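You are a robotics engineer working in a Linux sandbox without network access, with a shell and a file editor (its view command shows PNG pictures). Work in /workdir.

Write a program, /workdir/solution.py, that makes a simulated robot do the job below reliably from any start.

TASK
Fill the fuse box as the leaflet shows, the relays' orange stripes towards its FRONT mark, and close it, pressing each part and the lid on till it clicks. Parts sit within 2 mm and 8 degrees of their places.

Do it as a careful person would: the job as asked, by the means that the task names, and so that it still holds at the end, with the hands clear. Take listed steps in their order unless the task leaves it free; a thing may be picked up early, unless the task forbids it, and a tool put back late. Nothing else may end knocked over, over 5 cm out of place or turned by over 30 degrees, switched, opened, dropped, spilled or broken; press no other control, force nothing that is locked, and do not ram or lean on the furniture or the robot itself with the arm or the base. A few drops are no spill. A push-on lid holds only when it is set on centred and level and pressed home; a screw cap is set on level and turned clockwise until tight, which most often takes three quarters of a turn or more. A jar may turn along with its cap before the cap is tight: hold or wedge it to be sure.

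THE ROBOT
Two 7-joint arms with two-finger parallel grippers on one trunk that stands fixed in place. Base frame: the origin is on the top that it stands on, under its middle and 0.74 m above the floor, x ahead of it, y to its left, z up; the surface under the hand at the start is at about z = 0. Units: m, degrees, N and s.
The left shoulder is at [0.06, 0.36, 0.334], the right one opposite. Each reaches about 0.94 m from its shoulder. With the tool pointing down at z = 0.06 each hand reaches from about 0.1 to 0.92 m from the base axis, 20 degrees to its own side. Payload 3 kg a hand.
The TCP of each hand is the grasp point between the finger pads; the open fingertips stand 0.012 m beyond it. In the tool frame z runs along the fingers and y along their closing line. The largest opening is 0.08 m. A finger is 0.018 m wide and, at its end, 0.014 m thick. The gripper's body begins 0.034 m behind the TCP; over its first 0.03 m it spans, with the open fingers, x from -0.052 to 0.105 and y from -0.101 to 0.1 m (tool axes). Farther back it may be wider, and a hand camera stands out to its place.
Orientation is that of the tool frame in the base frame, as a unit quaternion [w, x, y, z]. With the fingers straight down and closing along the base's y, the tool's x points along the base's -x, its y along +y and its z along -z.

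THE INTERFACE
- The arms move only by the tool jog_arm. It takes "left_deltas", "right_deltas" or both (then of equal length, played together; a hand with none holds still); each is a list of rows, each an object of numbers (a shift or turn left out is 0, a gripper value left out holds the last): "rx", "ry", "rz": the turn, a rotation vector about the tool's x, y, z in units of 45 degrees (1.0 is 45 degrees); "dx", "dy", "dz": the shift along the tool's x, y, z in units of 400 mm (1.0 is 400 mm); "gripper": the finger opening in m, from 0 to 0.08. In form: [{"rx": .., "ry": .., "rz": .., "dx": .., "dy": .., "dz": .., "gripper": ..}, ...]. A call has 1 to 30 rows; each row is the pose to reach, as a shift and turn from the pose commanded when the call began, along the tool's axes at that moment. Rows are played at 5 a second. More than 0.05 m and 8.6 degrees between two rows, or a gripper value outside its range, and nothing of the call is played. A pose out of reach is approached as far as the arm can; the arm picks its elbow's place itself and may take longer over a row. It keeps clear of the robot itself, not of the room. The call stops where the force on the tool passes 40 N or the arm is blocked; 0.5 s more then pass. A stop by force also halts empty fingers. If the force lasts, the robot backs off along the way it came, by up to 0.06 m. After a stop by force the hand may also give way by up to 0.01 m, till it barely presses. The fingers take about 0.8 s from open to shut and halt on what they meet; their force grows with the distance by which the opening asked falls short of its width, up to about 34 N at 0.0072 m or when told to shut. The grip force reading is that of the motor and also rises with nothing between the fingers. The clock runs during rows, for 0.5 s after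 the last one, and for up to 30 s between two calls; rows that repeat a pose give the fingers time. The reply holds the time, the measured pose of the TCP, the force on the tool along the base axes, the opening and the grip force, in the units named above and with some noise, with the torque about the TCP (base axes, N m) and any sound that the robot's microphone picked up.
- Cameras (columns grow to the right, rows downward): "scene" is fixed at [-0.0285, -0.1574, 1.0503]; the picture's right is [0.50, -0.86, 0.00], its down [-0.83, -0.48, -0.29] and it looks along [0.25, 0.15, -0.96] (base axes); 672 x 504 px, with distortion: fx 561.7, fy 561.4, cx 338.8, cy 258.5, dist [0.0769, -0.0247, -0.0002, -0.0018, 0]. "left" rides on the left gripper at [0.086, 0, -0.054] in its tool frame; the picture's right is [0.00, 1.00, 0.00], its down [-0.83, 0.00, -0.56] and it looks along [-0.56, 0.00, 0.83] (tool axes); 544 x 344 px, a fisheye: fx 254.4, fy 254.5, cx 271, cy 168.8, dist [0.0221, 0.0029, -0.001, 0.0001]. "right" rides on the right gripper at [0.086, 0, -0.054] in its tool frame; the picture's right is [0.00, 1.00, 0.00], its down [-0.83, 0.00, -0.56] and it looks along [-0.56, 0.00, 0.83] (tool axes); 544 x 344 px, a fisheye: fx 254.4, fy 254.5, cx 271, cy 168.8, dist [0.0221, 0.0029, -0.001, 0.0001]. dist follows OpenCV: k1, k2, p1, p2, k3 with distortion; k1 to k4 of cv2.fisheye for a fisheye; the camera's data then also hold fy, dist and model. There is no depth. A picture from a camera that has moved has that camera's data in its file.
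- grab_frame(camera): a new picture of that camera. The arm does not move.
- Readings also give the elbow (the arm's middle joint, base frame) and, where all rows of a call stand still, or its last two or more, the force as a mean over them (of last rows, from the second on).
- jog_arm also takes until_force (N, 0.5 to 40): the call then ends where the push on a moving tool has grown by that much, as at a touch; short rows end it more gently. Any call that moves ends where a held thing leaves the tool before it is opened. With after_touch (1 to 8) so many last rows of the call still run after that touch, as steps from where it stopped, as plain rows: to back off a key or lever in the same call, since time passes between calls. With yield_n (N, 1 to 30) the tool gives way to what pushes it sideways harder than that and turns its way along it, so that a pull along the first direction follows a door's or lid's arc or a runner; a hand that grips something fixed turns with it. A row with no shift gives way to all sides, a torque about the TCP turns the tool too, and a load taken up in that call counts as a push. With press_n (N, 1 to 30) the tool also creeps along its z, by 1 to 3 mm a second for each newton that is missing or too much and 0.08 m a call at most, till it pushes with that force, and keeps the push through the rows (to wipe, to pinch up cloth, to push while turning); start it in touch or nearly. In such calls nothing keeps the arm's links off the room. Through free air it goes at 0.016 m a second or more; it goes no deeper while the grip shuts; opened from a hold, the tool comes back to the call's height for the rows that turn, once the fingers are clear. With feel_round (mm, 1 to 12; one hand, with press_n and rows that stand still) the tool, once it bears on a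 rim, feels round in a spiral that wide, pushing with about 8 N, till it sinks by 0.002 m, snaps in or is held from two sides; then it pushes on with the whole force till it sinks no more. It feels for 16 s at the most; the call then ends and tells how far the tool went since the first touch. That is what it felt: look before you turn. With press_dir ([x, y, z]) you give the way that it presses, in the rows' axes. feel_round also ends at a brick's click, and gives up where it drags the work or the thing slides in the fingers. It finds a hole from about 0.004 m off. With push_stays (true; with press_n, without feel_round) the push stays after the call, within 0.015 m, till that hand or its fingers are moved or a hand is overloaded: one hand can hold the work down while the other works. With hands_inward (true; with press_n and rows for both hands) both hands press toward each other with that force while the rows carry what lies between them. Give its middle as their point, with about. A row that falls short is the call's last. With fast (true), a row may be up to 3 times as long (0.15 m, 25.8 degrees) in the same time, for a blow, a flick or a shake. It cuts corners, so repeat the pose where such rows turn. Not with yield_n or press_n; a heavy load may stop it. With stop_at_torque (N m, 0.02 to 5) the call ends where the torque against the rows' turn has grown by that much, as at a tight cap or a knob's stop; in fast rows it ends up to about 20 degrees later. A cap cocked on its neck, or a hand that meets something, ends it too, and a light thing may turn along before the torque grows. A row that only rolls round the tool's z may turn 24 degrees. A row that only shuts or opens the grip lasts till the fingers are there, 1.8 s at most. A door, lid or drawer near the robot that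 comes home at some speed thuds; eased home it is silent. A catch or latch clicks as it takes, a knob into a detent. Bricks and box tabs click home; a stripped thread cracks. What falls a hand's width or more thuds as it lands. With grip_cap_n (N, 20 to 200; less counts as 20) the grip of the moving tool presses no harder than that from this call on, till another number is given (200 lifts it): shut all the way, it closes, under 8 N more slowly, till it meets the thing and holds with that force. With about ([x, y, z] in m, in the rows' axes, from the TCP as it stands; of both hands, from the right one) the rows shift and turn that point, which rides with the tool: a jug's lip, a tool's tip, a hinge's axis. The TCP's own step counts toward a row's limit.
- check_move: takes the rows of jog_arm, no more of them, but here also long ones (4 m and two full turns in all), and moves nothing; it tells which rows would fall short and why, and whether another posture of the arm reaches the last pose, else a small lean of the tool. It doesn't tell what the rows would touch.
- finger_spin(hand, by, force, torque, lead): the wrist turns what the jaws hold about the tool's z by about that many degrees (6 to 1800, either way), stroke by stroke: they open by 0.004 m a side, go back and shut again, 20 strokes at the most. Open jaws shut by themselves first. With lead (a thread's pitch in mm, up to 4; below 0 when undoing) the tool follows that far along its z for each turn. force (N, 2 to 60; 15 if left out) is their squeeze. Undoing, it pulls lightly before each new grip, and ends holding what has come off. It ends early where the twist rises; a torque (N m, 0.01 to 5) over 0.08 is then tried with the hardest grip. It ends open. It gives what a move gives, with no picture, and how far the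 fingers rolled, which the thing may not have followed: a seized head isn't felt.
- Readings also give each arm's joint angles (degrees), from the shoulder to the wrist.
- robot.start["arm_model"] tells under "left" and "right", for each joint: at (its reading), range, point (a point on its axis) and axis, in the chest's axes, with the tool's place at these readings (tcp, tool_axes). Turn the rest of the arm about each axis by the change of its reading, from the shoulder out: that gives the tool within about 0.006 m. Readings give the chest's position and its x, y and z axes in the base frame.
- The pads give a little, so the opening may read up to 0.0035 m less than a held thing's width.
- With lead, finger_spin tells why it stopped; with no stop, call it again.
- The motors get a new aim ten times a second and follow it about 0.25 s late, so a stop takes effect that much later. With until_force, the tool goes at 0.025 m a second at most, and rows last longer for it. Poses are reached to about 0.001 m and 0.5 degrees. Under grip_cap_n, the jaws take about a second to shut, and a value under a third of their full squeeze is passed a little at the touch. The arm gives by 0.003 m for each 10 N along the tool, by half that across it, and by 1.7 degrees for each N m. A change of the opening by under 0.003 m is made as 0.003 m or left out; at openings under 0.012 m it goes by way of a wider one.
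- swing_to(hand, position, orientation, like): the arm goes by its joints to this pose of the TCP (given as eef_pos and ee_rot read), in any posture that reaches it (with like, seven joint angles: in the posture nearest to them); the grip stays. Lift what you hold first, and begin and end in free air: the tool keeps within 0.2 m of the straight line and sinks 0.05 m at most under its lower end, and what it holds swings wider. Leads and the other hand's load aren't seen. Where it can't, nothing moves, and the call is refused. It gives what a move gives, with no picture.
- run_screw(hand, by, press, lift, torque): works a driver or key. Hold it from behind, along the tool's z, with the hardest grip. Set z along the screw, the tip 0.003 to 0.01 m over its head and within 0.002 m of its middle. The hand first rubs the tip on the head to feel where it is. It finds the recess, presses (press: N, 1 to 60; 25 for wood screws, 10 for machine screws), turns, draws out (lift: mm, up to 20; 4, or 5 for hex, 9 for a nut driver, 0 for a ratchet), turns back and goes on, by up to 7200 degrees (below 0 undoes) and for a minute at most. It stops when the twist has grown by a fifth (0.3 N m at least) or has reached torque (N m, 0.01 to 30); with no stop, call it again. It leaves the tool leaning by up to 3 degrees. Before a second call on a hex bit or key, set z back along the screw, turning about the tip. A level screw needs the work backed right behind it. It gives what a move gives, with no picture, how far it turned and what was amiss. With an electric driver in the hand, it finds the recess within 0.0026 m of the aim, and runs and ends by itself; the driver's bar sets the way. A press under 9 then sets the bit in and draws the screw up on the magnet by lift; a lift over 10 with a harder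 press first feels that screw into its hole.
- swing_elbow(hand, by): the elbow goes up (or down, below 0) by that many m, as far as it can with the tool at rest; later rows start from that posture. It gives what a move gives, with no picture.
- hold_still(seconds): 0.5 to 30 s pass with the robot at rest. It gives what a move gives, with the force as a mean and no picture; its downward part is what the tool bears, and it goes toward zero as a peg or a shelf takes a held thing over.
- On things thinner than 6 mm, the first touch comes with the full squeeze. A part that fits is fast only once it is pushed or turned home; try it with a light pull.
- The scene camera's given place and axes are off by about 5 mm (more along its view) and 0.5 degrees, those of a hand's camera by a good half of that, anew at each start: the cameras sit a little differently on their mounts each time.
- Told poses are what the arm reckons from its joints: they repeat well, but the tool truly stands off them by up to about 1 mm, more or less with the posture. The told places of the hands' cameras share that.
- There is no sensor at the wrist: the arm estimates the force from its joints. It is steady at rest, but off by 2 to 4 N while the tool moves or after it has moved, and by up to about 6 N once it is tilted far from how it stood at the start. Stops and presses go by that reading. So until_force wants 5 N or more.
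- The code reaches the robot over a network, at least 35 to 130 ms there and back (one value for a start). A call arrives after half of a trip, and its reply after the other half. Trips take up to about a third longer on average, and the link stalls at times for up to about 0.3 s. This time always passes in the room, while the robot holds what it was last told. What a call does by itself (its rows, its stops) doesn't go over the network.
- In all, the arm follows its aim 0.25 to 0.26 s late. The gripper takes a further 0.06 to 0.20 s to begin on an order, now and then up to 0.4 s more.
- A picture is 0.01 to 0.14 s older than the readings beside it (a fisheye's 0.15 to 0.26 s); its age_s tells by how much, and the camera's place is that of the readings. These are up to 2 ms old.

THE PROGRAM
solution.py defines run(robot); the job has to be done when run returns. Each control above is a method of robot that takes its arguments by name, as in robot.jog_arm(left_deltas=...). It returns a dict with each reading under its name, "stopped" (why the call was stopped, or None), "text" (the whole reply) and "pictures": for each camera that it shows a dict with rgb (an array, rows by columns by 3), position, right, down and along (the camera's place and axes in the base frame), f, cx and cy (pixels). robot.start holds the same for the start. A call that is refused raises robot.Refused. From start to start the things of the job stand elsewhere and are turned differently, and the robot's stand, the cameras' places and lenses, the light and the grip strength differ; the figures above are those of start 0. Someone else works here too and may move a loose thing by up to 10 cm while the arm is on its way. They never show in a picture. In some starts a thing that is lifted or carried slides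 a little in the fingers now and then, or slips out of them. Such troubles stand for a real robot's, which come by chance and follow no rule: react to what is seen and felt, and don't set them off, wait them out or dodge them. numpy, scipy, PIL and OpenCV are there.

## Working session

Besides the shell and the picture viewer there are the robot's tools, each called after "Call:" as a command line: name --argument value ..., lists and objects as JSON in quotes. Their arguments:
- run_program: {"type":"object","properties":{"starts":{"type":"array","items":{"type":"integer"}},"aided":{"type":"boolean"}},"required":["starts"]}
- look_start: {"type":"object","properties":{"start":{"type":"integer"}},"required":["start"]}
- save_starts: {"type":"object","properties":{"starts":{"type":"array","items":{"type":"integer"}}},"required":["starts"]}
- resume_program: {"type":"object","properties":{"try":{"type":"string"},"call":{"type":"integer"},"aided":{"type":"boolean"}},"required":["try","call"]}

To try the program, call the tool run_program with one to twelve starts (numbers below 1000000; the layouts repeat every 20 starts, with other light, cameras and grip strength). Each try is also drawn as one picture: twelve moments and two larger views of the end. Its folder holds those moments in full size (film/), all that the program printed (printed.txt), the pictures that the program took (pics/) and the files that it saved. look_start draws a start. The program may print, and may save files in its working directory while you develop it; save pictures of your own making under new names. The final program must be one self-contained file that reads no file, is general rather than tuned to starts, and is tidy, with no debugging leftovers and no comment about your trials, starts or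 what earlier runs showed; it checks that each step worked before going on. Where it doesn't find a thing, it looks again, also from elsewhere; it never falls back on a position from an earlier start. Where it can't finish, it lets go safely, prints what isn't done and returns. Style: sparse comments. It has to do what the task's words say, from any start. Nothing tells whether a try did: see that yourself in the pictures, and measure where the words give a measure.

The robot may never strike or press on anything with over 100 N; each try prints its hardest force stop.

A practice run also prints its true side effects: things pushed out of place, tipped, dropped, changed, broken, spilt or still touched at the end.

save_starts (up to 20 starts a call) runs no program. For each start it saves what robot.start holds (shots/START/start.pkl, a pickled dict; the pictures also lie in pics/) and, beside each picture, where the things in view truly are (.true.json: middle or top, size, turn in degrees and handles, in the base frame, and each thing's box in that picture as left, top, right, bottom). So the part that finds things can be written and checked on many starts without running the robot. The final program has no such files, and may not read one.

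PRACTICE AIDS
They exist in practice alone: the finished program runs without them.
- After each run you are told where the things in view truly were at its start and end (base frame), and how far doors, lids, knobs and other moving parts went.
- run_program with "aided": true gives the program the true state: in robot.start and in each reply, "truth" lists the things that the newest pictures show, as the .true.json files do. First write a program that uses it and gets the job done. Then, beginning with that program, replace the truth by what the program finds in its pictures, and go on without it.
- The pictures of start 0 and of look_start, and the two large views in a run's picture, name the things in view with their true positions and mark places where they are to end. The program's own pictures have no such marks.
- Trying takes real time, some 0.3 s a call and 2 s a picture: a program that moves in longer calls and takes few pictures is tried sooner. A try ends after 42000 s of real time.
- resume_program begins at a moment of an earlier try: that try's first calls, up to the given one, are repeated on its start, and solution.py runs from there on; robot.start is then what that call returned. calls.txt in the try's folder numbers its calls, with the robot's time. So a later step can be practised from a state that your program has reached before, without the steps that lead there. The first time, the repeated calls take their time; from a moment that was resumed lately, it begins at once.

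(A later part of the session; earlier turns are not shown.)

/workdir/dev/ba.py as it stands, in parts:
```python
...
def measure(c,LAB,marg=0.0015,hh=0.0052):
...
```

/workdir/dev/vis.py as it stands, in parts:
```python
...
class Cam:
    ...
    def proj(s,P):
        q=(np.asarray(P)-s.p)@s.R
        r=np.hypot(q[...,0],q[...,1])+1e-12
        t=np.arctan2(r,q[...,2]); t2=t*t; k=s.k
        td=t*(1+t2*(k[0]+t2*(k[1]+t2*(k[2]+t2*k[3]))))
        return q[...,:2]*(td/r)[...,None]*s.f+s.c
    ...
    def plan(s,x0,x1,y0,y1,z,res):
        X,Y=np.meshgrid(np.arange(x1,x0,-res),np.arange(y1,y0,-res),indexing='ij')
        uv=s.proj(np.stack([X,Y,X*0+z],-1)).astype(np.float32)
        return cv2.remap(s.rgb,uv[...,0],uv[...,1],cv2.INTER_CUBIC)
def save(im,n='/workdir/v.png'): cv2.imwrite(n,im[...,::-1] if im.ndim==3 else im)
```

```bash
cd /workdir; sed -E 's/stopped in row ([0-9]+) \([a-z]+ hand\): the force on the tool changed by as much as was asked.*got/STOP\1/; s/ J \[.*//; s/  +/ /g' runs/008_start0/printed.txt | cut -c1-170 | grep -v '^\(left_\|right_\|chest\)' | sed -n 1,125p
```

```text
right go [ 0.45 -0.38 0.33] err [-0.7 0.1 -0.5] [ 0. -0.23 0. ] F [-0.4, -0.5, 0.7] w 0.08 0.0 t 1.2 None []
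left go [0.35 0.19 0.15] err [-0.1 -1. 0. ] [-0.16 -0.32 -0.16] F [-1.4, 0.0, 0.3] w 0.08 0.0 t 4.2 None []
left go [0.335 0.19 0.04 ] err [-0.6 0. 0.1] [ 0.24 0.08 -0.08] F [0.3, -1.7, -0.9] w 0.0 26.2 t 6.0 None []
left go [0.335 0.19 0.018] err [ 0.2 -0.6 6.8] [ 0.24 0.08 -0.08] F [-0.6, -1.0, 1.0] w 0.0 26.1 t 9.9 STOP17 []
left still [0.3352 0.1894 0.0248] err [0. 0. 0.] [0. 0. 0.] F [-0.6, -1.1, 1.0] w 0.0 26.7 t 11.0 None []
left go [0.335 0.19 0.05 ] err [ 0. 0.5 -0.1] [-0.32 -0.16 -0. ] F [-0.7, -1.5, -0.7] w 0.0 26.5 t 11.8 None []
left go [0.33 0.19 0.12] err [-0.3 0.5 0.2] [-0.32 -0.16 -0.16] F [-0.2, -1.1, 0.3] w 0.0 26.2 t 12.8 None []
left go [0.255 0.01 0.12 ] err [-0.4 0.5 0.9] [ 0. -0.16 -0. ] F [-1.4, -1.3, 1.2] w 0.0 27.0 t 14.4 None []
left go [0.255 0.0115 0.08 ] err [-0.4 0.5 0.4] [-0.24 -0.08 -0.16] F [-0.8, -0.4, 0.9] w 0.0 26.5 t 16.0 None []
left go [0.255 0.0115 0.058 ] err [-0.2 0.3 4.9] [-0.24 -0.08 -0.16] F [-0.3, -1.0, 1.4] w 0.0 26.6 t 20.7 STOP21 []
left still [0.2548 0.0118 0.0629] err [ 0.2 -0.1 -0.1] [0. 0. 0.] F [-0.1, -1.1, 0.9] w 0.0 26.7 t 21.8 None []
left go [0.255 0.0115 0.09 ] err [0. 0.4 0. ] [-0. 0.16 -0. ] F [-0.1, -1.6, 0.2] w 0.0 26.2 t 22.6 None []
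left go [0.255 0.01 0.12 ] err [ 0. -0.3 -0.3] [-0. 0.16 -0. ] F [0.3, -0.7, 0.5] w 0.0 26.6 t 23.4 None []
left go [0.2969 0.2242 0.11 ] err [-0.5 0.5 -0.4] [-0. 0.16 -0. ] F [0.7, -0.9, -0.3] w 0.04 0.0 t 25.5 None []
left go [0.2969 0.2242 0.074 ] err [-0.7 0. -0. ] [-0.24 -0.24 0.16] F [-1.0, -0.9, 1.0] w 0.04 0.1 t 26.6 None []
left go [0.2976 0.2242 0.074 ] err [-0.4 0.4 0.2] [-0.24 -0.08 0.32] F [-0.3, -0.7, 1.4] w 0.04 0.0 t 27.6 None []
left go [0.2973 0.2238 0.0738] err [-1.1 0. -0. ] [-0.24 -0.08 0.32] F [-0.6, -0.8, 1.3] w 0.04 0.1 t 28.6 None []
left go [0.2969 0.2242 0.049 ] err [-0.6 -0. -0.6] [-0.08 -0.24 0.32] F [-0.5, -0.4, 0.7] w 0.04 0.1 t 30.0 None []
left go [0.2975 0.2243 0.0496] err [-0.7 0.4 -0.2] [-0.08 -0.08 0.32] F [-0.4, -0.7, 0.7] w 0.04 0.2 t 31.0 None []
left go [0.2976 0.2238 0.0492] err [-0.2 -0.3 0.1] [-0.08 -0.08 0.32] F [-0.5, -0.6, 0.7] w 0.04 0.1 t 32.0 None []
left go [0.2976 0.2238 0.0492] err [-0.2 -0.3 -0. ] [-0.08 -0.08 0.32] F [-0.4, -0.6, 0.8] w 0.0271 33.6 t 33.8 None []
left go [0.2969 0.2242 0.069 ] err [-0.7 -0.2 -0.5] [ 0. -0.16 0.16] F [-0.6, -1.2, 0.6] w 0.0271 33.6 t 35.3 None []
left go [0.2969 0.2242 0.11 ] err [-0.4 -0. -0.3] [-0.08 -0.08 0.32] F [-1.6, -1.3, -0.7] w 0.0271 34.3 t 36.4 None []
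left go [0.2964 0.0752 0.11 ] err [0.4 0.2 0.7] [-0.08 -0.08 0.32] F [-0.7, 0.2, 1.3] w 0.0271 33.5 t 38.7 None []
left go [0.2964 0.0752 0.0935] err [0. 0.8 0.4] [-0.08 -0.08 0.32] F [-1.4, -1.8, 0.0] w 0.0271 33.5 t 39.7 None []
left go [0.2964 0.0743 0.0931] err [-0.3 0.4 -0.4] [-0.08 -0.08 0.32] F [-1.3, -0.6, 0.3] w 0.0271 33.9 t 41.5 None []
left go [0.2967 0.0748 0.0939] err [ 0.3 0.5 -0.4] [-0.08 -0.08 0.32] F [-1.0, -0.8, 0.8] w 0.0271 34.1 t 42.4 None []
left go [0.2967 0.0748 0.0659] err [0.1 0.1 3.4] [-0.08 -0.08 0.32] F [0.1, -0.9, -4.0] w 0.0271 34.5 t 48.6 STOP28 []
left go [0.2968 0.0749 0.0678] err [ 0.1 -0.2 1.4] [ 0. 0. -0.08] F [-0.5, -0.2, 3.3] w 0.0271 34.1 t 49.7 None []
left go [0.2968 0.0749 0.0663] err [ 0.2 -0.2 2.9] [ 0. 0. -0.16] F [-1.3, 0.3, 7.3] w 0.0271 33.7 t 50.7 None []
left go [0.2968 0.0749 0.0648] err [ 0.3 -0.2 4. ] [ 0. 0. -0.16] F [-2.2, 0.9, 11.3] w 0.0271 34.2 t 51.7 None []
left go [0.2968 0.0749 0.0633] err [ 0.3 -0.3 4.8] [-0. 0.16 -0.16] F [-2.1, 1.1, 15.0] w 0.0271 34.3 t 52.7 None []
left go [0.2968 0.0749 0.0618] err [ 0.4 -0.5 5.5] [ 0.08 0.08 -0.32] F [-2.2, 1.6, 17.4] w 0.0271 34.1 t 53.7 None []
left go [0.2968 0.0749 0.0603] err [ 0.3 -0.2 5.4] [-0. 0.16 -0.16] F [-3.3, 1.4, 18.7] w 0.0271 33.7 t 54.7 None []
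left go [0.2968 0.0749 0.0588] err [ 0.4 -0.2 5.7] [-0.08 -0.08 -0.16] F [-1.8, -1.9, 17.8] w 0.0271 34.1 t 55.7 None ['heard: snap']
left go [0.2968 0.0749 0.0573] err [ 0.4 -0.3 5.8] [ 0. 0. -0.16] F [-2.3, -1.7, 18.6] w 0.0271 34.1 t 56.6 None []
left go [0.2972 0.0746 0.0651] err [-0.1 0. -1. ] [ 0.16 0. -0.16] F [-0.8, -2.2, -3.9] w 0.0271 33.8 t 57.5 None []
left go [0.2972 0.0746 0.0651] err [-0.4 -0.1 0. ] [ 0.16 0. -0.16] F [-0.7, -1.7, -0.2] w 0.0361 0.2 t 59.1 None []
left go [0.2964 0.0752 0.11 ] err [-0.3 0.2 0.5] [ 0.08 0.08 -0.16] F [-1.5, 0.4, 0.0] w 0.0361 0.1 t 60.1 None []
left go [0.3669 0.1572 0.11 ] err [0. 0.2 0.1] [-0. 0.16 -0.08] F [-1.6, -1.5, 0.6] w 0.0331 0.1 t 61.4 None []
left go [0.3669 0.1572 0.074 ] err [0.2 0.3 0.5] [ 0.16 0. -0.16] F [-0.4, -0.8, 1.8] w 0.0331 0.0 t 62.4 None []
left go [0.3667 0.157 0.0735] err [0.2 0.2 1.2] [ 0.16 0. -0.16] F [-0.3, -1.0, 1.4] w 0.0331 0.0 t 63.4 None []
left go [0.3669 0.1572 0.049 ] err [-0.1 0.2 0.9] [ 0.16 0. -0.16] F [-1.5, -0.6, 1.6] w 0.0331 0.1 t 64.5 None []
left go [0.3669 0.1572 0.049 ] err [-0.1 0.2 0.9] [ 0.16 0. -0.16] F [-1.7, -0.6, 1.8] w 0.0216 33.8 t 66.0 None []
left go [0.3669 0.1572 0.069 ] err [-0.3 -0.3 0.8] [ 0.16 0. -0.16] F [1.0, -0.5, 0.4] w 0.0216 34.0 t 67.7 None []
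left go [0.3669 0.1572 0.11 ] err [-0.3 -0.3 0.4] [ 0.16 0. -0.16] F [0.7, -0.9, 0.4] w 0.0216 33.6 t 68.7 None []
left go [ 0.2964 -0.0482 0.11 ] err [0.1 0.4 0.5] [ 0.16 0. -0.16] F [0.2, -0.7, 1.0] w 0.0216 33.7 t 71.3 None []
left go [ 0.2964 -0.0482 0.0935] err [0. 0.4 0.9] [ 0.16 0. -0.16] F [0.5, -0.5, 1.8] w 0.0216 34.3 t 73.1 None []
left go [ 0.2964 -0.0487 0.0926] err [-0.3 -0.4 0.5] [ 0.16 0. -0.16] F [-0.3, -1.5, 0.5] w 0.0216 34.4 t 74.1 None []
left go [ 0.2967 -0.0479 0.093 ] err [-0.4 0.1 0. ] [ 0.16 0. -0.16] F [-1.0, -1.7, 0.2] w 0.0216 34.2 t 75.1 None []
left go [ 0.2967 -0.0479 0.065 ] err [ 0.1 -0.3 6.4] [ 0.16 0. -0.16] F [0.2, -0.8, 1.0] w 0.0216 33.9 t 80.9 STOP26 []
left go [ 0.2968 -0.0482 0.0699] err [0. 0. 1.4] [ 0.16 0. -0.16] F [-0.6, 0.0, 4.2] w 0.0216 34.0 t 82.0 None []
left go [ 0.2968 -0.0482 0.0684] err [0. 0.1 1.7] [ 0.16 0. -0.16] F [-1.0, 0.9, 6.4] w 0.0216 34.1 t 83.0 None []
left go [ 0.2968 -0.0482 0.0669] err [-0.1 0.2 2.9] [-0.08 -0.08 -0.16] F [-0.4, -1.3, 7.9] w 0.0216 33.5 t 84.0 None []
left go [ 0.2968 -0.0482 0.0654] err [0.3 0. 3.5] [ 0.24 0.08 -0.08] F [-2.3, 1.2, 10.5] w 0.0216 33.7 t 85.0 None []
left go [ 0.2968 -0.0482 0.0639] err [0.3 0.1 4.6] [ 0. 0. -0.08] F [-2.1, -0.3, 13.7] w 0.0216 33.5 t 85.9 None []
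left go [ 0.2968 -0.0482 0.0624] err [0.2 0. 5.3] [ 0.16 0.16 -0.08] F [-3.4, 1.7, 17.3] w 0.0216 34.1 t 86.9 None []
left go [ 0.2968 -0.0482 0.0609] err [0.1 0. 6.4] [ 0.08 0.08 -0.08] F [-3.7, 0.8, 20.7] w 0.0216 34.0 t 87.9 None []
left go [ 0.2968 -0.0482 0.0594] err [0.1 0.1 6.1] [-0.08 0.08 -0.08] F [-3.3, 0.9, 18.8] w 0.0216 33.6 t 88.9 None []
left go [ 0.2969 -0.0481 0.0675] err [-0.1 0.1 -1.3] [ 0. -0.16 -0.16] F [0.4, -4.0, -2.6] w 0.0216 34.1 t 89.8 None []
left go [ 0.2969 -0.0481 0.0675] err [-0.1 0.3 -1.9] [-0.08 -0.08 -0.16] F [-0.8, -1.3, 1.7] w 0.0296 0.0 t 92.2 None []
left go [ 0.2964 -0.0482 0.11 ] err [-1.1 0.2 -0.3] [-0.08 -0.08 -0.16] F [-0.3, -0.6, 1.5] w 0.0296 0.1 t 93.2 None []
left go [0.4 0.3 0.3] err [-0.4 1. -0.5] [-0.46 0.11 0.11] F [-2.3, 0.0, 0.1] w 0.0296 0.0 t 96.3 None []
right go [ 0.38 -0.2 0.15] err [-1. 0.5 -0.2] [0. 0. 0.11] F [-1.7, -1.0, -0.2] w 0.08 0.0 t 98.4 None []
right go [ 0.3827 -0.1702 0.11 ] err [-0.2 0.4 0.1] [-0.11 0. 0.11] F [-1.6, -1.7, 0.5] w 0.0262 0.0 t 99.4 None []
right go [ 0.3827 -0.1702 0.062 ] err [-0.3 0.2 -0.4] [0. 0. 0.11] F [-1.5, -0.9, 2.4] w 0.0262 0.0 t 100.6 None []
right go [ 0.383 -0.1703 0.0624] err [-0.6 0.3 -0.6] [0. 0. 0.11] F [-1.5, -0.9, 2.4] w 0.0262 0.2 t 101.6 None []
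right go [ 0.3833 -0.1705 0.0626] err [-0.6 -0.6 -0.8] [0. 0. 0.11] F [-2.5, 0.1, 0.1] w 0.0262 0.0 t 102.6 None []
right go [ 0.3827 -0.1702 0.037 ] err [-0.1 -0.3 -0.2] [0. 0. 0.11] F [-1.0, -1.2, 0.2] w 0.0262 0.0 t 103.7 None []
right go [ 0.3828 -0.1698 0.0372] err [-0.2 -0.6 -0.4] [0. 0. 0.11] F [-1.0, -1.1, 0.3] w 0.0262 0.1 t 104.7 None []
right go [ 0.3828 -0.1698 0.0372] err [-0.2 -0.6 -0.4] [0. 0. 0.11] F [-1.4, -1.3, 0.8] w 0.0131 34.2 t 106.2 None []
right go [ 0.3827 -0.1702 0.057 ] err [-0.1 -0.2 -0.1] [ 0. -0.11 0.11] F [-0.9, 0.1, 0.9] w 0.0131 34.2 t 107.7 None []
right go [ 0.3827 -0.1702 0.11 ] err [-1. 0.4 0. ] [0. 0. 0.11] F [-0.4, -0.8, 0.7] w 0.0131 34.5 t 108.7 None []
right go [0.2565 0.033 0.11 ] err [-0.9 -0.4 -0.5] [0. 0. 0.11] F [-1.0, -0.2, -0.7] w 0.0131 34.2 t 110.7 None []
right go [0.2565 0.033 0.083 ] err [-0.2 -0.4 -0.8] [0. 0. 0.11] F [-0.1, -0.1, 1.2] w 0.0131 33.5 t 111.7 None []
right go [0.2567 0.0333 0.0838] err [-0.8 -0.1 -0.4] [0. 0. 0.11] F [-1.3, -0.9, -0.3] w 0.0131 33.9 t 112.7 None []
right go [0.2573 0.0331 0.0834] err [-0. -0.4 -0. ] [0. 0. 0.11] F [-2.2, -0.3, -1.0] w 0.0131 34.1 t 113.7 None []
right go [0.2573 0.0331 0.0554] err [-0.5 0.3 17.6] [0. 0. 0.11] F [-1.6, -0.7, 1.4] w 0.0131 33.5 t 116.9 STOP13 []
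right go [0.2568 0.0334 0.0715] err [0. 0. 1.5] [0. 0. 0.11] F [-2.0, -1.5, 4.2] w 0.0131 34.1 t 118.0 None []
right go [0.2568 0.0334 0.07 ] err [0. 0.1 2.5] [0. 0. 0.11] F [-2.0, -1.3, 6.6] w 0.0131 34.3 t 119.0 None []
right go [0.2568 0.0334 0.0685] err [0. 0. 3.3] [ 0. -0.11 0.11] F [-3.2, -2.8, 9.1] w 0.0131 33.7 t 120.0 None []
right go [0.2568 0.0334 0.067 ] err [0.3 0.1 4. ] [0.11 0. 0.23] F [-4.7, -1.4, 10.5] w 0.0131 34.0 t 121.0 None []
right go [0.2568 0.0334 0.0655] err [0.1 0.1 5. ] [ 0.11 -0.11 0.23] F [-4.2, -0.7, 12.2] w 0.0131 34.0 t 122.0 None []
right go [0.2568 0.0334 0.064 ] err [0. 0.2 5.9] [ 0.11 -0.11 0.23] F [-4.4, -1.9, 15.0] w 0.0131 34.0 t 122.9 None []
right go [0.2568 0.0334 0.0625] err [0.1 0. 4.9] [ 0.23 -0.23 0.23] F [-2.2, 0.0, 13.0] w 0.0131 34.4 t 123.9 None []
right go [0.2568 0.0334 0.061 ] err [0. 0.2 4.9] [ 0. -0.11 0.23] F [-4.7, -1.3, 13.7] w 0.0131 34.0 t 124.9 None ['heard: snap']
right go [0.2568 0.0336 0.0679] err [-0.4 -0.6 -1.6] [ 0. -0.11 0.11] F [-1.8, 0.5, -3.8] w 0.0131 34.3 t 125.8 None []
right go [0.2568 0.0336 0.0679] err [-0.4 -0.6 -2. ] [ 0. -0.11 0.11] F [-1.4, -2.4, 0.3] w 0.0221 0.0 t 127.8 None []
right go [0.2565 0.033 0.11 ] err [-0.4 -0.9 0.7] [0. 0. 0.11] F [-1.7, -1.0, 0.1] w 0.0221 0.0 t 128.8 None []
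right go [ 0.3027 -0.1622 0.11 ] err [-0.1 -0.6 0.1] [0.23 0. 0.11] F [-1.9, -1.1, 0.6] w 0.0172 0.1 t 130.7 None []
right go [ 0.3027 -0.1622 0.0615] err [ 0.3 -0.8 0.2] [0. 0. 0.11] F [-1.4, 0.7, 1.4] w 0.0172 0.2 t 131.9 None []
right go [ 0.3024 -0.1613 0.0613] err [ 0.2 -1.1 0.3] [ 0. -0.11 0.11] F [-1.0, -1.3, 1.9] w 0.0172 0.0 t 132.9 None []
right go [ 0.3027 -0.1622 0.0365] err [-0.2 -0.7 0.4] [ 0. -0.11 0.11] F [-1.7, -0.7, -0.9] w 0.0172 0.1 t 134.0 None []
right go [ 0.3029 -0.1614 0.0361] err [-0.2 -0.8 0.2] [ 0. -0.11 0.11] F [-1.0, -1.9, 0.8] w 0.0172 0.0 t 135.0 None []
right go [ 0.3029 -0.1614 0.0361] err [-0.2 -0.8 0.2] [ 0. -0.11 0.11] F [-0.8, -2.1, 0.9] w 0.0041 34.0 t 136.8 None []
right go [ 0.3027 -0.1622 0.0565] err [ 0. -0.5 0.1] [ 0. -0.11 0.11] F [-2.2, -1.6, 1.1] w 0.0041 34.1 t 138.5 None []
right go [ 0.3027 -0.1622 0.11 ] err [-0.4 -0.2 0.4] [0. 0. 0.11] F [-0.9, -0.3, 1.8] w 0.0041 33.8 t 139.6 None []
right go [ 0.2187 -0.0506 0.11 ] err [-0.7 -0.6 0.8] [ 0. -0.11 0.11] F [-0.6, -0.6, 1.6] w 0.0041 34.3 t 141.1 None []
right go [ 0.2187 -0.0506 0.081 ] err [ 0.4 -0.6 0.1] [0. 0. 0.11] F [-2.1, 0.2, 0.1] w 0.0041 34.3 t 142.2 None []
right go [ 0.2183 -0.05 0.0809] err [-0.1 -0.2 0.3] [ 0. -0.11 0.11] F [-2.0, 0.9, 0.7] w 0.0041 33.9 t 143.2 None []
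right go [ 0.2188 -0.0503 0.0807] err [-0.2 -0.8 0.3] [0. 0. 0.11] F [-0.5, 0.6, 0.9] w 0.0041 33.9 t 144.2 None []
right go [ 0.2188 -0.0503 0.0527] err [ 0.1 -0.4 15.6] [0. 0. 0.11] F [-3.0, -0.4, -0.6] w 0.0041 33.7 t 147.8 STOP15 []
right go [ 0.2189 -0.0507 0.0668] err [0. 0. 1.4] [ 0. -0.11 0.11] F [-4.4, -2.8, 7.2] w 0.0041 34.1 t 148.9 None []
right go [ 0.2189 -0.0507 0.0653] err [0. 0.1 2.8] [-0.11 -0.11 0.11] F [-4.5, -3.7, 11.2] w 0.0041 34.1 t 149.9 None []
right go [ 0.2189 -0.0507 0.0638] err [0. 0.3 4.2] [-0.11 -0.34 0.11] F [-5.2, -6.3, 21.0] w 0.0041 33.1 t 150.9 None []
right go [ 0.2189 -0.0507 0.0623] err [-0.1 0.5 5.7] [-0.11 -0.34 0.11] F [-5.8, -8.0, 27.0] w 0.0041 33.9 t 151.9 None []
right go [ 0.2189 -0.0507 0.0608] err [0. 0.9 3.7] [ 0. -0.23 0.23] F [-5.6, -6.4, 19.6] w 0.0041 34.1 t 152.9 None []
right go [ 0.2189 -0.0507 0.0593] err [0. 0.7 5.1] [ 0.23 -0.34 0.11] F [-4.3, -2.6, 21.3] w 0.0041 34.0 t 153.9 None []
right go [ 0.2189 -0.0507 0.0578] err [0. 0.9 6.6] [ 0. -0.46 0.11] F [-6.6, -7.7, 27.8] w 0.0041 34.2 t 154.9 None []
right go [ 0.2189 -0.0498 0.0664] err [ 0. -0.6 -1.2] [0. 0. 0.11] F [-0.4, -0.3, -6.6] w 0.0041 33.6 t 155.7 None []
right go [ 0.2189 -0.0498 0.0664] err [-0.1 -0.7 -1.9] [ 0. -0.11 0.11] F [-1.8, 1.2, 0.0] w 0.0131 0.1 t 158.2 None []
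right go [ 0.2187 -0.0506 0.11 ] err [-0.1 -0.4 -0.4] [0.11 0. 0.11] F [-0.2, 0.9, 0.8] w 0.0131 0.1 t 159.3 None []
```

```bash
cd /workdir/runs/008_start0/pics; ls *.png | tr '\n' ' '; python3 - <<'E'
import cv2,numpy as np,pickle
L=pickle.load(open('../log.pkl','rb'))
ims=[]
for l in L:
    im=l['pic']['rgb'][::-1,::-1,::-1][0:200,170:375]
    im=cv2.resize(im,None,fx=1.35,fy=1.35,interpolation=cv2.INTER_CUBIC); cv2.putText(im,l['tag'],(4,16),0,0.5,(0,255,255),1); ims.append(im)
cv2.imwrite('/workdir/v.png',np.vstack([np.hstack(ims[i:i+7]) for i in range(0,28,7)]))
E
```

```text
000_left.png 000_right.png 000_scene.png 022_left.png 028_left.png 031_left.png 037_left.png 040_left.png 050_left.png 055_left.png 059_left.png 063_left.png 066_left.png 072_left.png 075_left.png 085_left.png 090_left.png 098_right.png 103_right.png 106_right.png 112_right.png 115_right.png 125_right.png 129_right.png 134_right.png 138_right.png 142_right.png 147_right.png 150_right.png 158_right.png 163_right.png 
```

View /workdir/v.png

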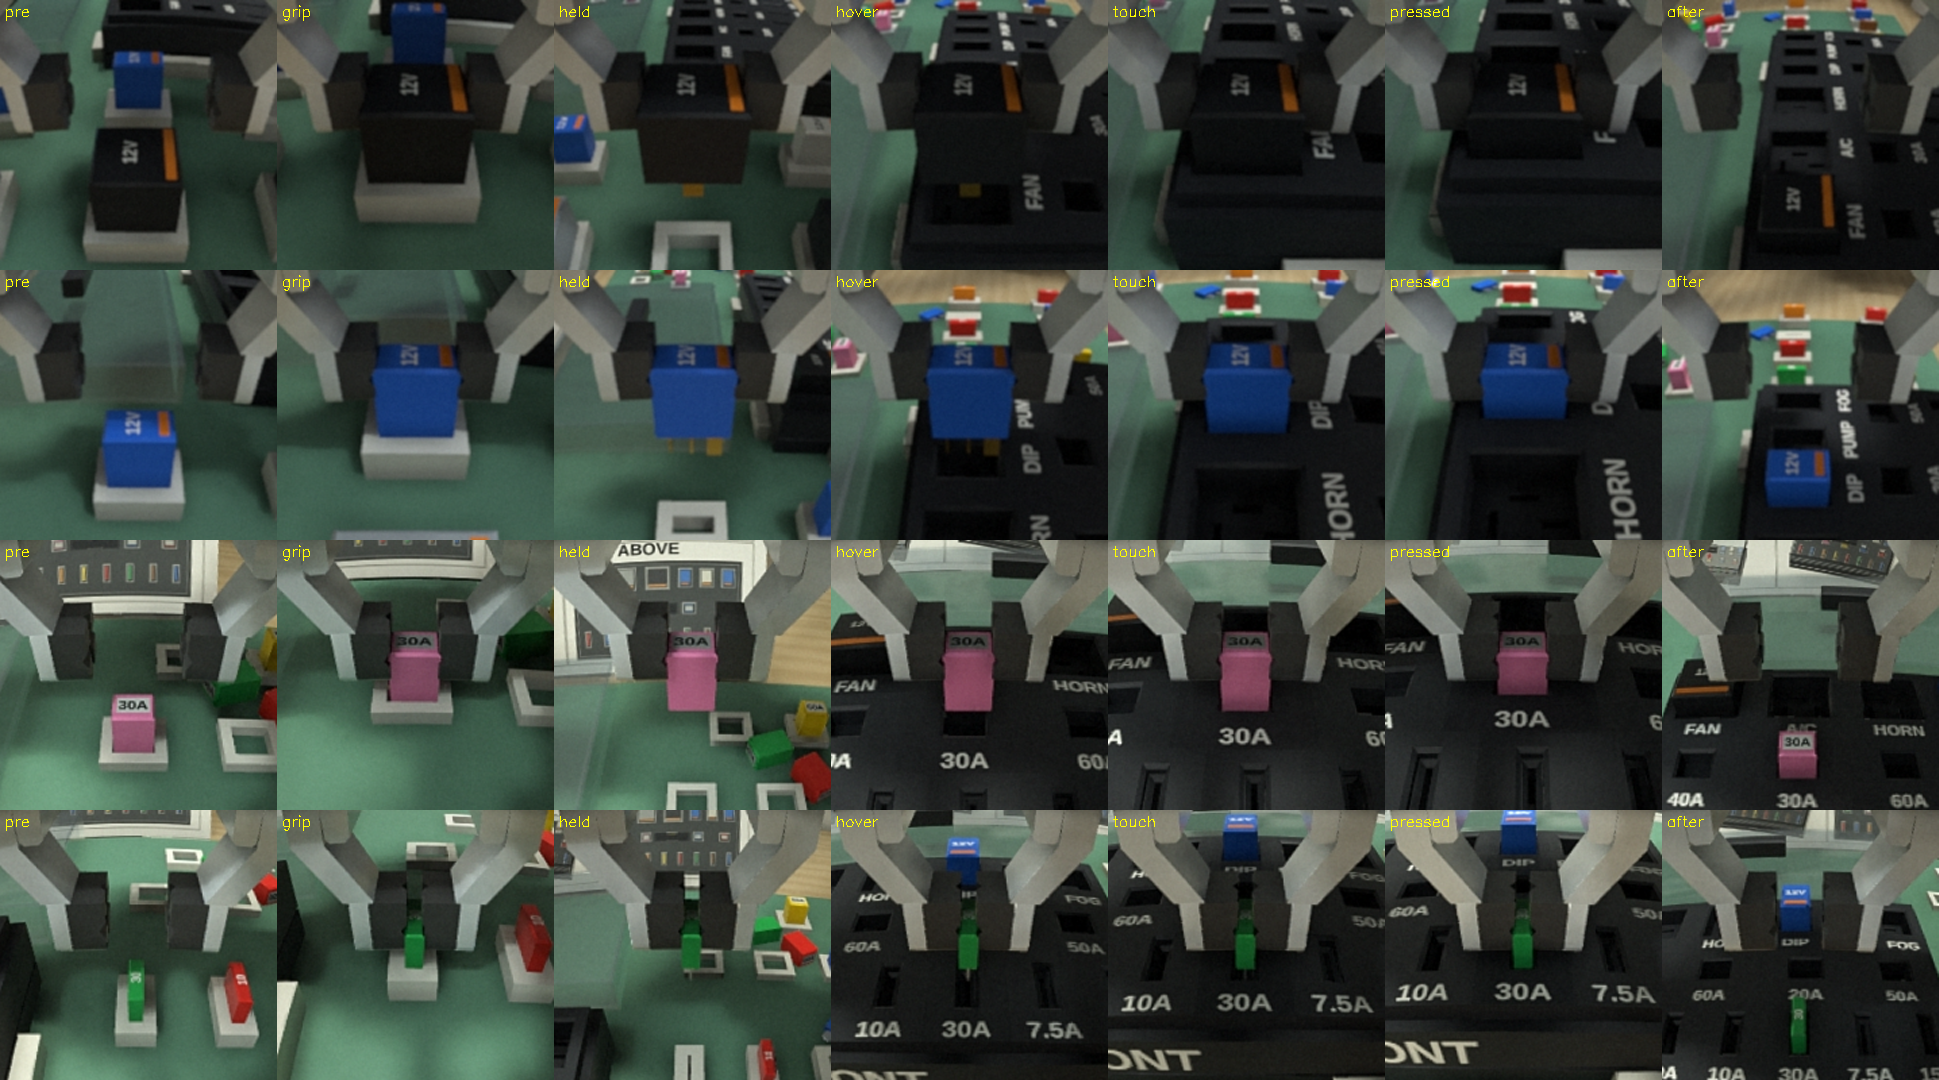

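```bash
cd /workdir; cat > dev/ba2.py <<'E'
import sys; sys.path.insert(0,'/workdir/dev')
from vis import *
from ba import measure
np.set_printoptions(precision=2,suppress=True,linewidth=200)
L=[l for l in pickle.load(open('runs/006_start0/log.pkl','rb')) if l['tag']=='box']
LAB,corr,pv=pickle.load(open('dev/ba.pkl','rb'))
UV=[measure(Cam(l['pic'],c),LAB,0.001) for l,c in zip(L,pv)]
for k,l in enumerate(L):
    e=np.linalg.norm(Cam(l['pic'],pv[k]).proj(LAB)-UV[k],axis=1); UV[k][e>0.5]=np.nan
def f(x):
    lab=np.c_[x[:38].reshape(19,2),np.full(19,0.0502)]
    r=[]
    for k,(l,u) in enumerate(zip(L,UV)):
        ok=~np.isnan(u[:,0]); d=x[51+6*k:57+6*k]
        c=Cam(l['pic'],(x[39:45] if l['cam']=='left' else x[45:51])+d)
        if l['cam']=='left': c.p=c.p+np.r_[x[-2:],x[38]]
        r+=[(c.proj(lab[ok])-u[ok]).ravel()/0.12,d[:3]/0.0003,d[3:]/0.0007]
    return np.concatenate(r+[[x[38]/0.0005]])
x0=np.r_[LAB[:,:2].ravel(),0,corr['left'],corr['right'],np.zeros(6*len(L)+2)]
x=least_squares(f,x0,x_scale=0.001).x
LAB=np.c_[x[:38].reshape(19,2),np.full(19,0.0502)]; corr={'left':x[39:45],'right':x[45:51]}
print(corr['left']*1e3,corr['right']*1e3,x[-2:]*1e3,x[38]*1e3)
print(LAB.T*1e3)
print(x[51:-2].reshape(-1,6)*1e3)
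pv=[corr[l['cam']]+x[51+6*k:57+6*k] for k,l in enumerate(L)]
pickle.dump((LAB,corr,pv,np.r_[x[-2:],x[38]]),open('dev/ba2.pkl','wb'))
# socket edges
res=0.0001; acc=[]
for k in (0,1,3,4,5,6,8,10,12,13,14):
    c=Cam(L[k]['pic'],pv[k]); im=c.plan(0.18,0.33,-0.13,0.11,0.0501,res).astype(np.float32).mean(-1)
    acc.append(np.where(im>0,np.log(im+8),np.nan))
gx=np.nanmean([np.minimum(np.abs(cv2.Sobel(a,-1,0,1)),0.25) for a in acc],0); gy=np.nanmean([np.minimum(np.abs(cv2.Sobel(a,-1,1,0)),0.25) for a in acc],0)
im=np.clip(np.nan_to_num(np.hypot(gx,gy))*1000,0,255).astype(np.uint8)
save(im[100:1450,50:2350][::1,::1][:, :2300],'v.png')
def peak(pr,i0,w=7):
    s=cv2.GaussianBlur(pr[None].astype(np.float32),(0,0),1.5)[0]; i=i0-w+np.argmax(s[i0-w:i0+w+1]); return i+0.5*(s[i-1]-s[i+1])/(s[i-1]-2*s[i]+s[i+1])
def rect(xc,yc,hx,hy):
    U=lambda y:int(round((0.11-y)/res)); V=lambda x:int(round((0.33-x)/res))
    py=np.nanmean(gy[V(xc+hx*.7):V(xc-hx*.7)],0); px=np.nanmean(gx[:,U(yc+hy*.6):U(yc-hy*.6)],1)
    y=[0.11-res*peak(py,U(yc+s*hy)) for s in(1,-1)]; x=[0.33-res*peak(px,V(xc+s*hx)) for s in(1,-1)]
    return np.array([np.mean(x),np.mean(y),x[0]-x[1],y[0]-y[1]])*1e3
print('box',rect(.2541,-.0106,.0607,.1077))
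for y in (75.25,31.6,-12.4): print(rect(.2958,y/1e3,.0153,.0153))
for y in (-48.1,-76,-103.9): print(rect(.2958,y/1e3,.0122,.0087))
for y in (75.6,32.5,-10.5,-53.6,-96.75): print(rect(.2549,y/1e3,.0074,.0085))
for y in np.linspace(83.75,-104.9,8): print(rect(.217,y/1e3,.011,.004))
E
python3 dev/ba2.py 2>&1 | grep -v Warn
```

```text
[-0.27 -1.06  7.98 -0.78  2.85 -6.88] [-0.38  2.28  4.76  8.72  1.21 -6.15] [-1.93  1.03] -0.0008299840775477658
[[ 272.78  272.63  272.81  272.95  273.01  272.89  236.63  236.65  236.66  236.64  236.74  196.54  196.62  196.69  196.68  196.61  196.73  196.88  196.7 ]
 [  75.91   32.05  -12.14  -47.77  -76.13 -104.09   76.4    33.35   -9.59  -53.1   -96.13   84.36   57.37   30.71    3.57  -23.68  -50.3   -78.05 -104.61]
 [  50.2    50.2    50.2    50.2    50.2    50.2    50.2    50.2    50.2    50.2    50.2    50.2    50.2    50.2    50.2    50.2    50.2    50.2    50.2 ]]
[[-0.03 -0.06  0.02 -0.25  0.07  0.48]
 [ 0.06  0.05 -0.28  0.21 -0.9   0.1 ]
 [ 0.12 -0.01 -0.06 -0.17  0.45 -0.45]
 [-0.04 -0.07 -0.17 -0.91 -0.11 -1.24]
 [-0.07 -0.25 -0.15 -0.13 -0.53  1.18]
 [-0.24  0.16  0.08  0.76  0.99 -0.48]
 [-0.12 -0.18 -0.33  0.78 -0.35 -0.18]
 [ 0.14 -0.08  0.18  0.61 -0.18 -0.37]
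 [-0.02  0.22  0.25 -0.05 -0.06  0.34]
 [ 0.07 -0.02  0.07  0.34  0.07  0.06]
 [ 0.09  0.35  0.25 -0.31 -0.47  0.25]
 [ 0.1   0.12 -0.07  0.21  0.61 -0.37]
 [-0.12  0.19  0.02  0.01  0.06  0.22]
 [-0.39 -0.3  -0.19 -0.54 -0.24  0.74]
 [ 0.24 -0.11  0.23 -0.71  0.36 -0.54]
 [ 0.2   0.    0.15  0.14  0.22  0.27]
 [-0.04 -0.08  0.06  0.04 -0.13 -0.06]
 [-0.08  0.06  0.1   0.74  0.39 -0.19]
 [ 0.11 -0.03  0.12  0.05  0.49  0.16]
 [ 0.13 -0.11  0.03 -0.52 -0.65  0.75]
 [-0.12  0.15 -0.32 -0.3  -0.1  -0.66]]
box [254.11 -10.1  120.4  215.65]
[295.32  76.    30.8   30.69]
[295.71  32.    30.24  30.51]
[295.49 -11.99  30.66  30.48]
[295.66 -47.97  24.6   17.19]
[296.61 -74.96  26.43  14.77]
[ 295.54 -103.03   24.41   15.51]
[254.34  76.22  14.83  16.79]
[254.39  33.03  14.92  16.78]
[254.39 -10.17  14.71  17.03]
[254.4  -53.41  14.91  16.75]
[254.13 -96.6   14.2   16.95]
[216.37  84.28  21.87   7.85]
[216.42  57.24  21.89   7.82]
[216.42  30.33  21.89   7.79]
[216.45   3.27  21.95   7.97]
[216.37 -23.66  21.85   7.96]
[216.4  -50.65  21.88   8.  ]
[216.34 -77.58  21.71   8.  ]
[ 216.47 -105.23   21.95    6.38]
```

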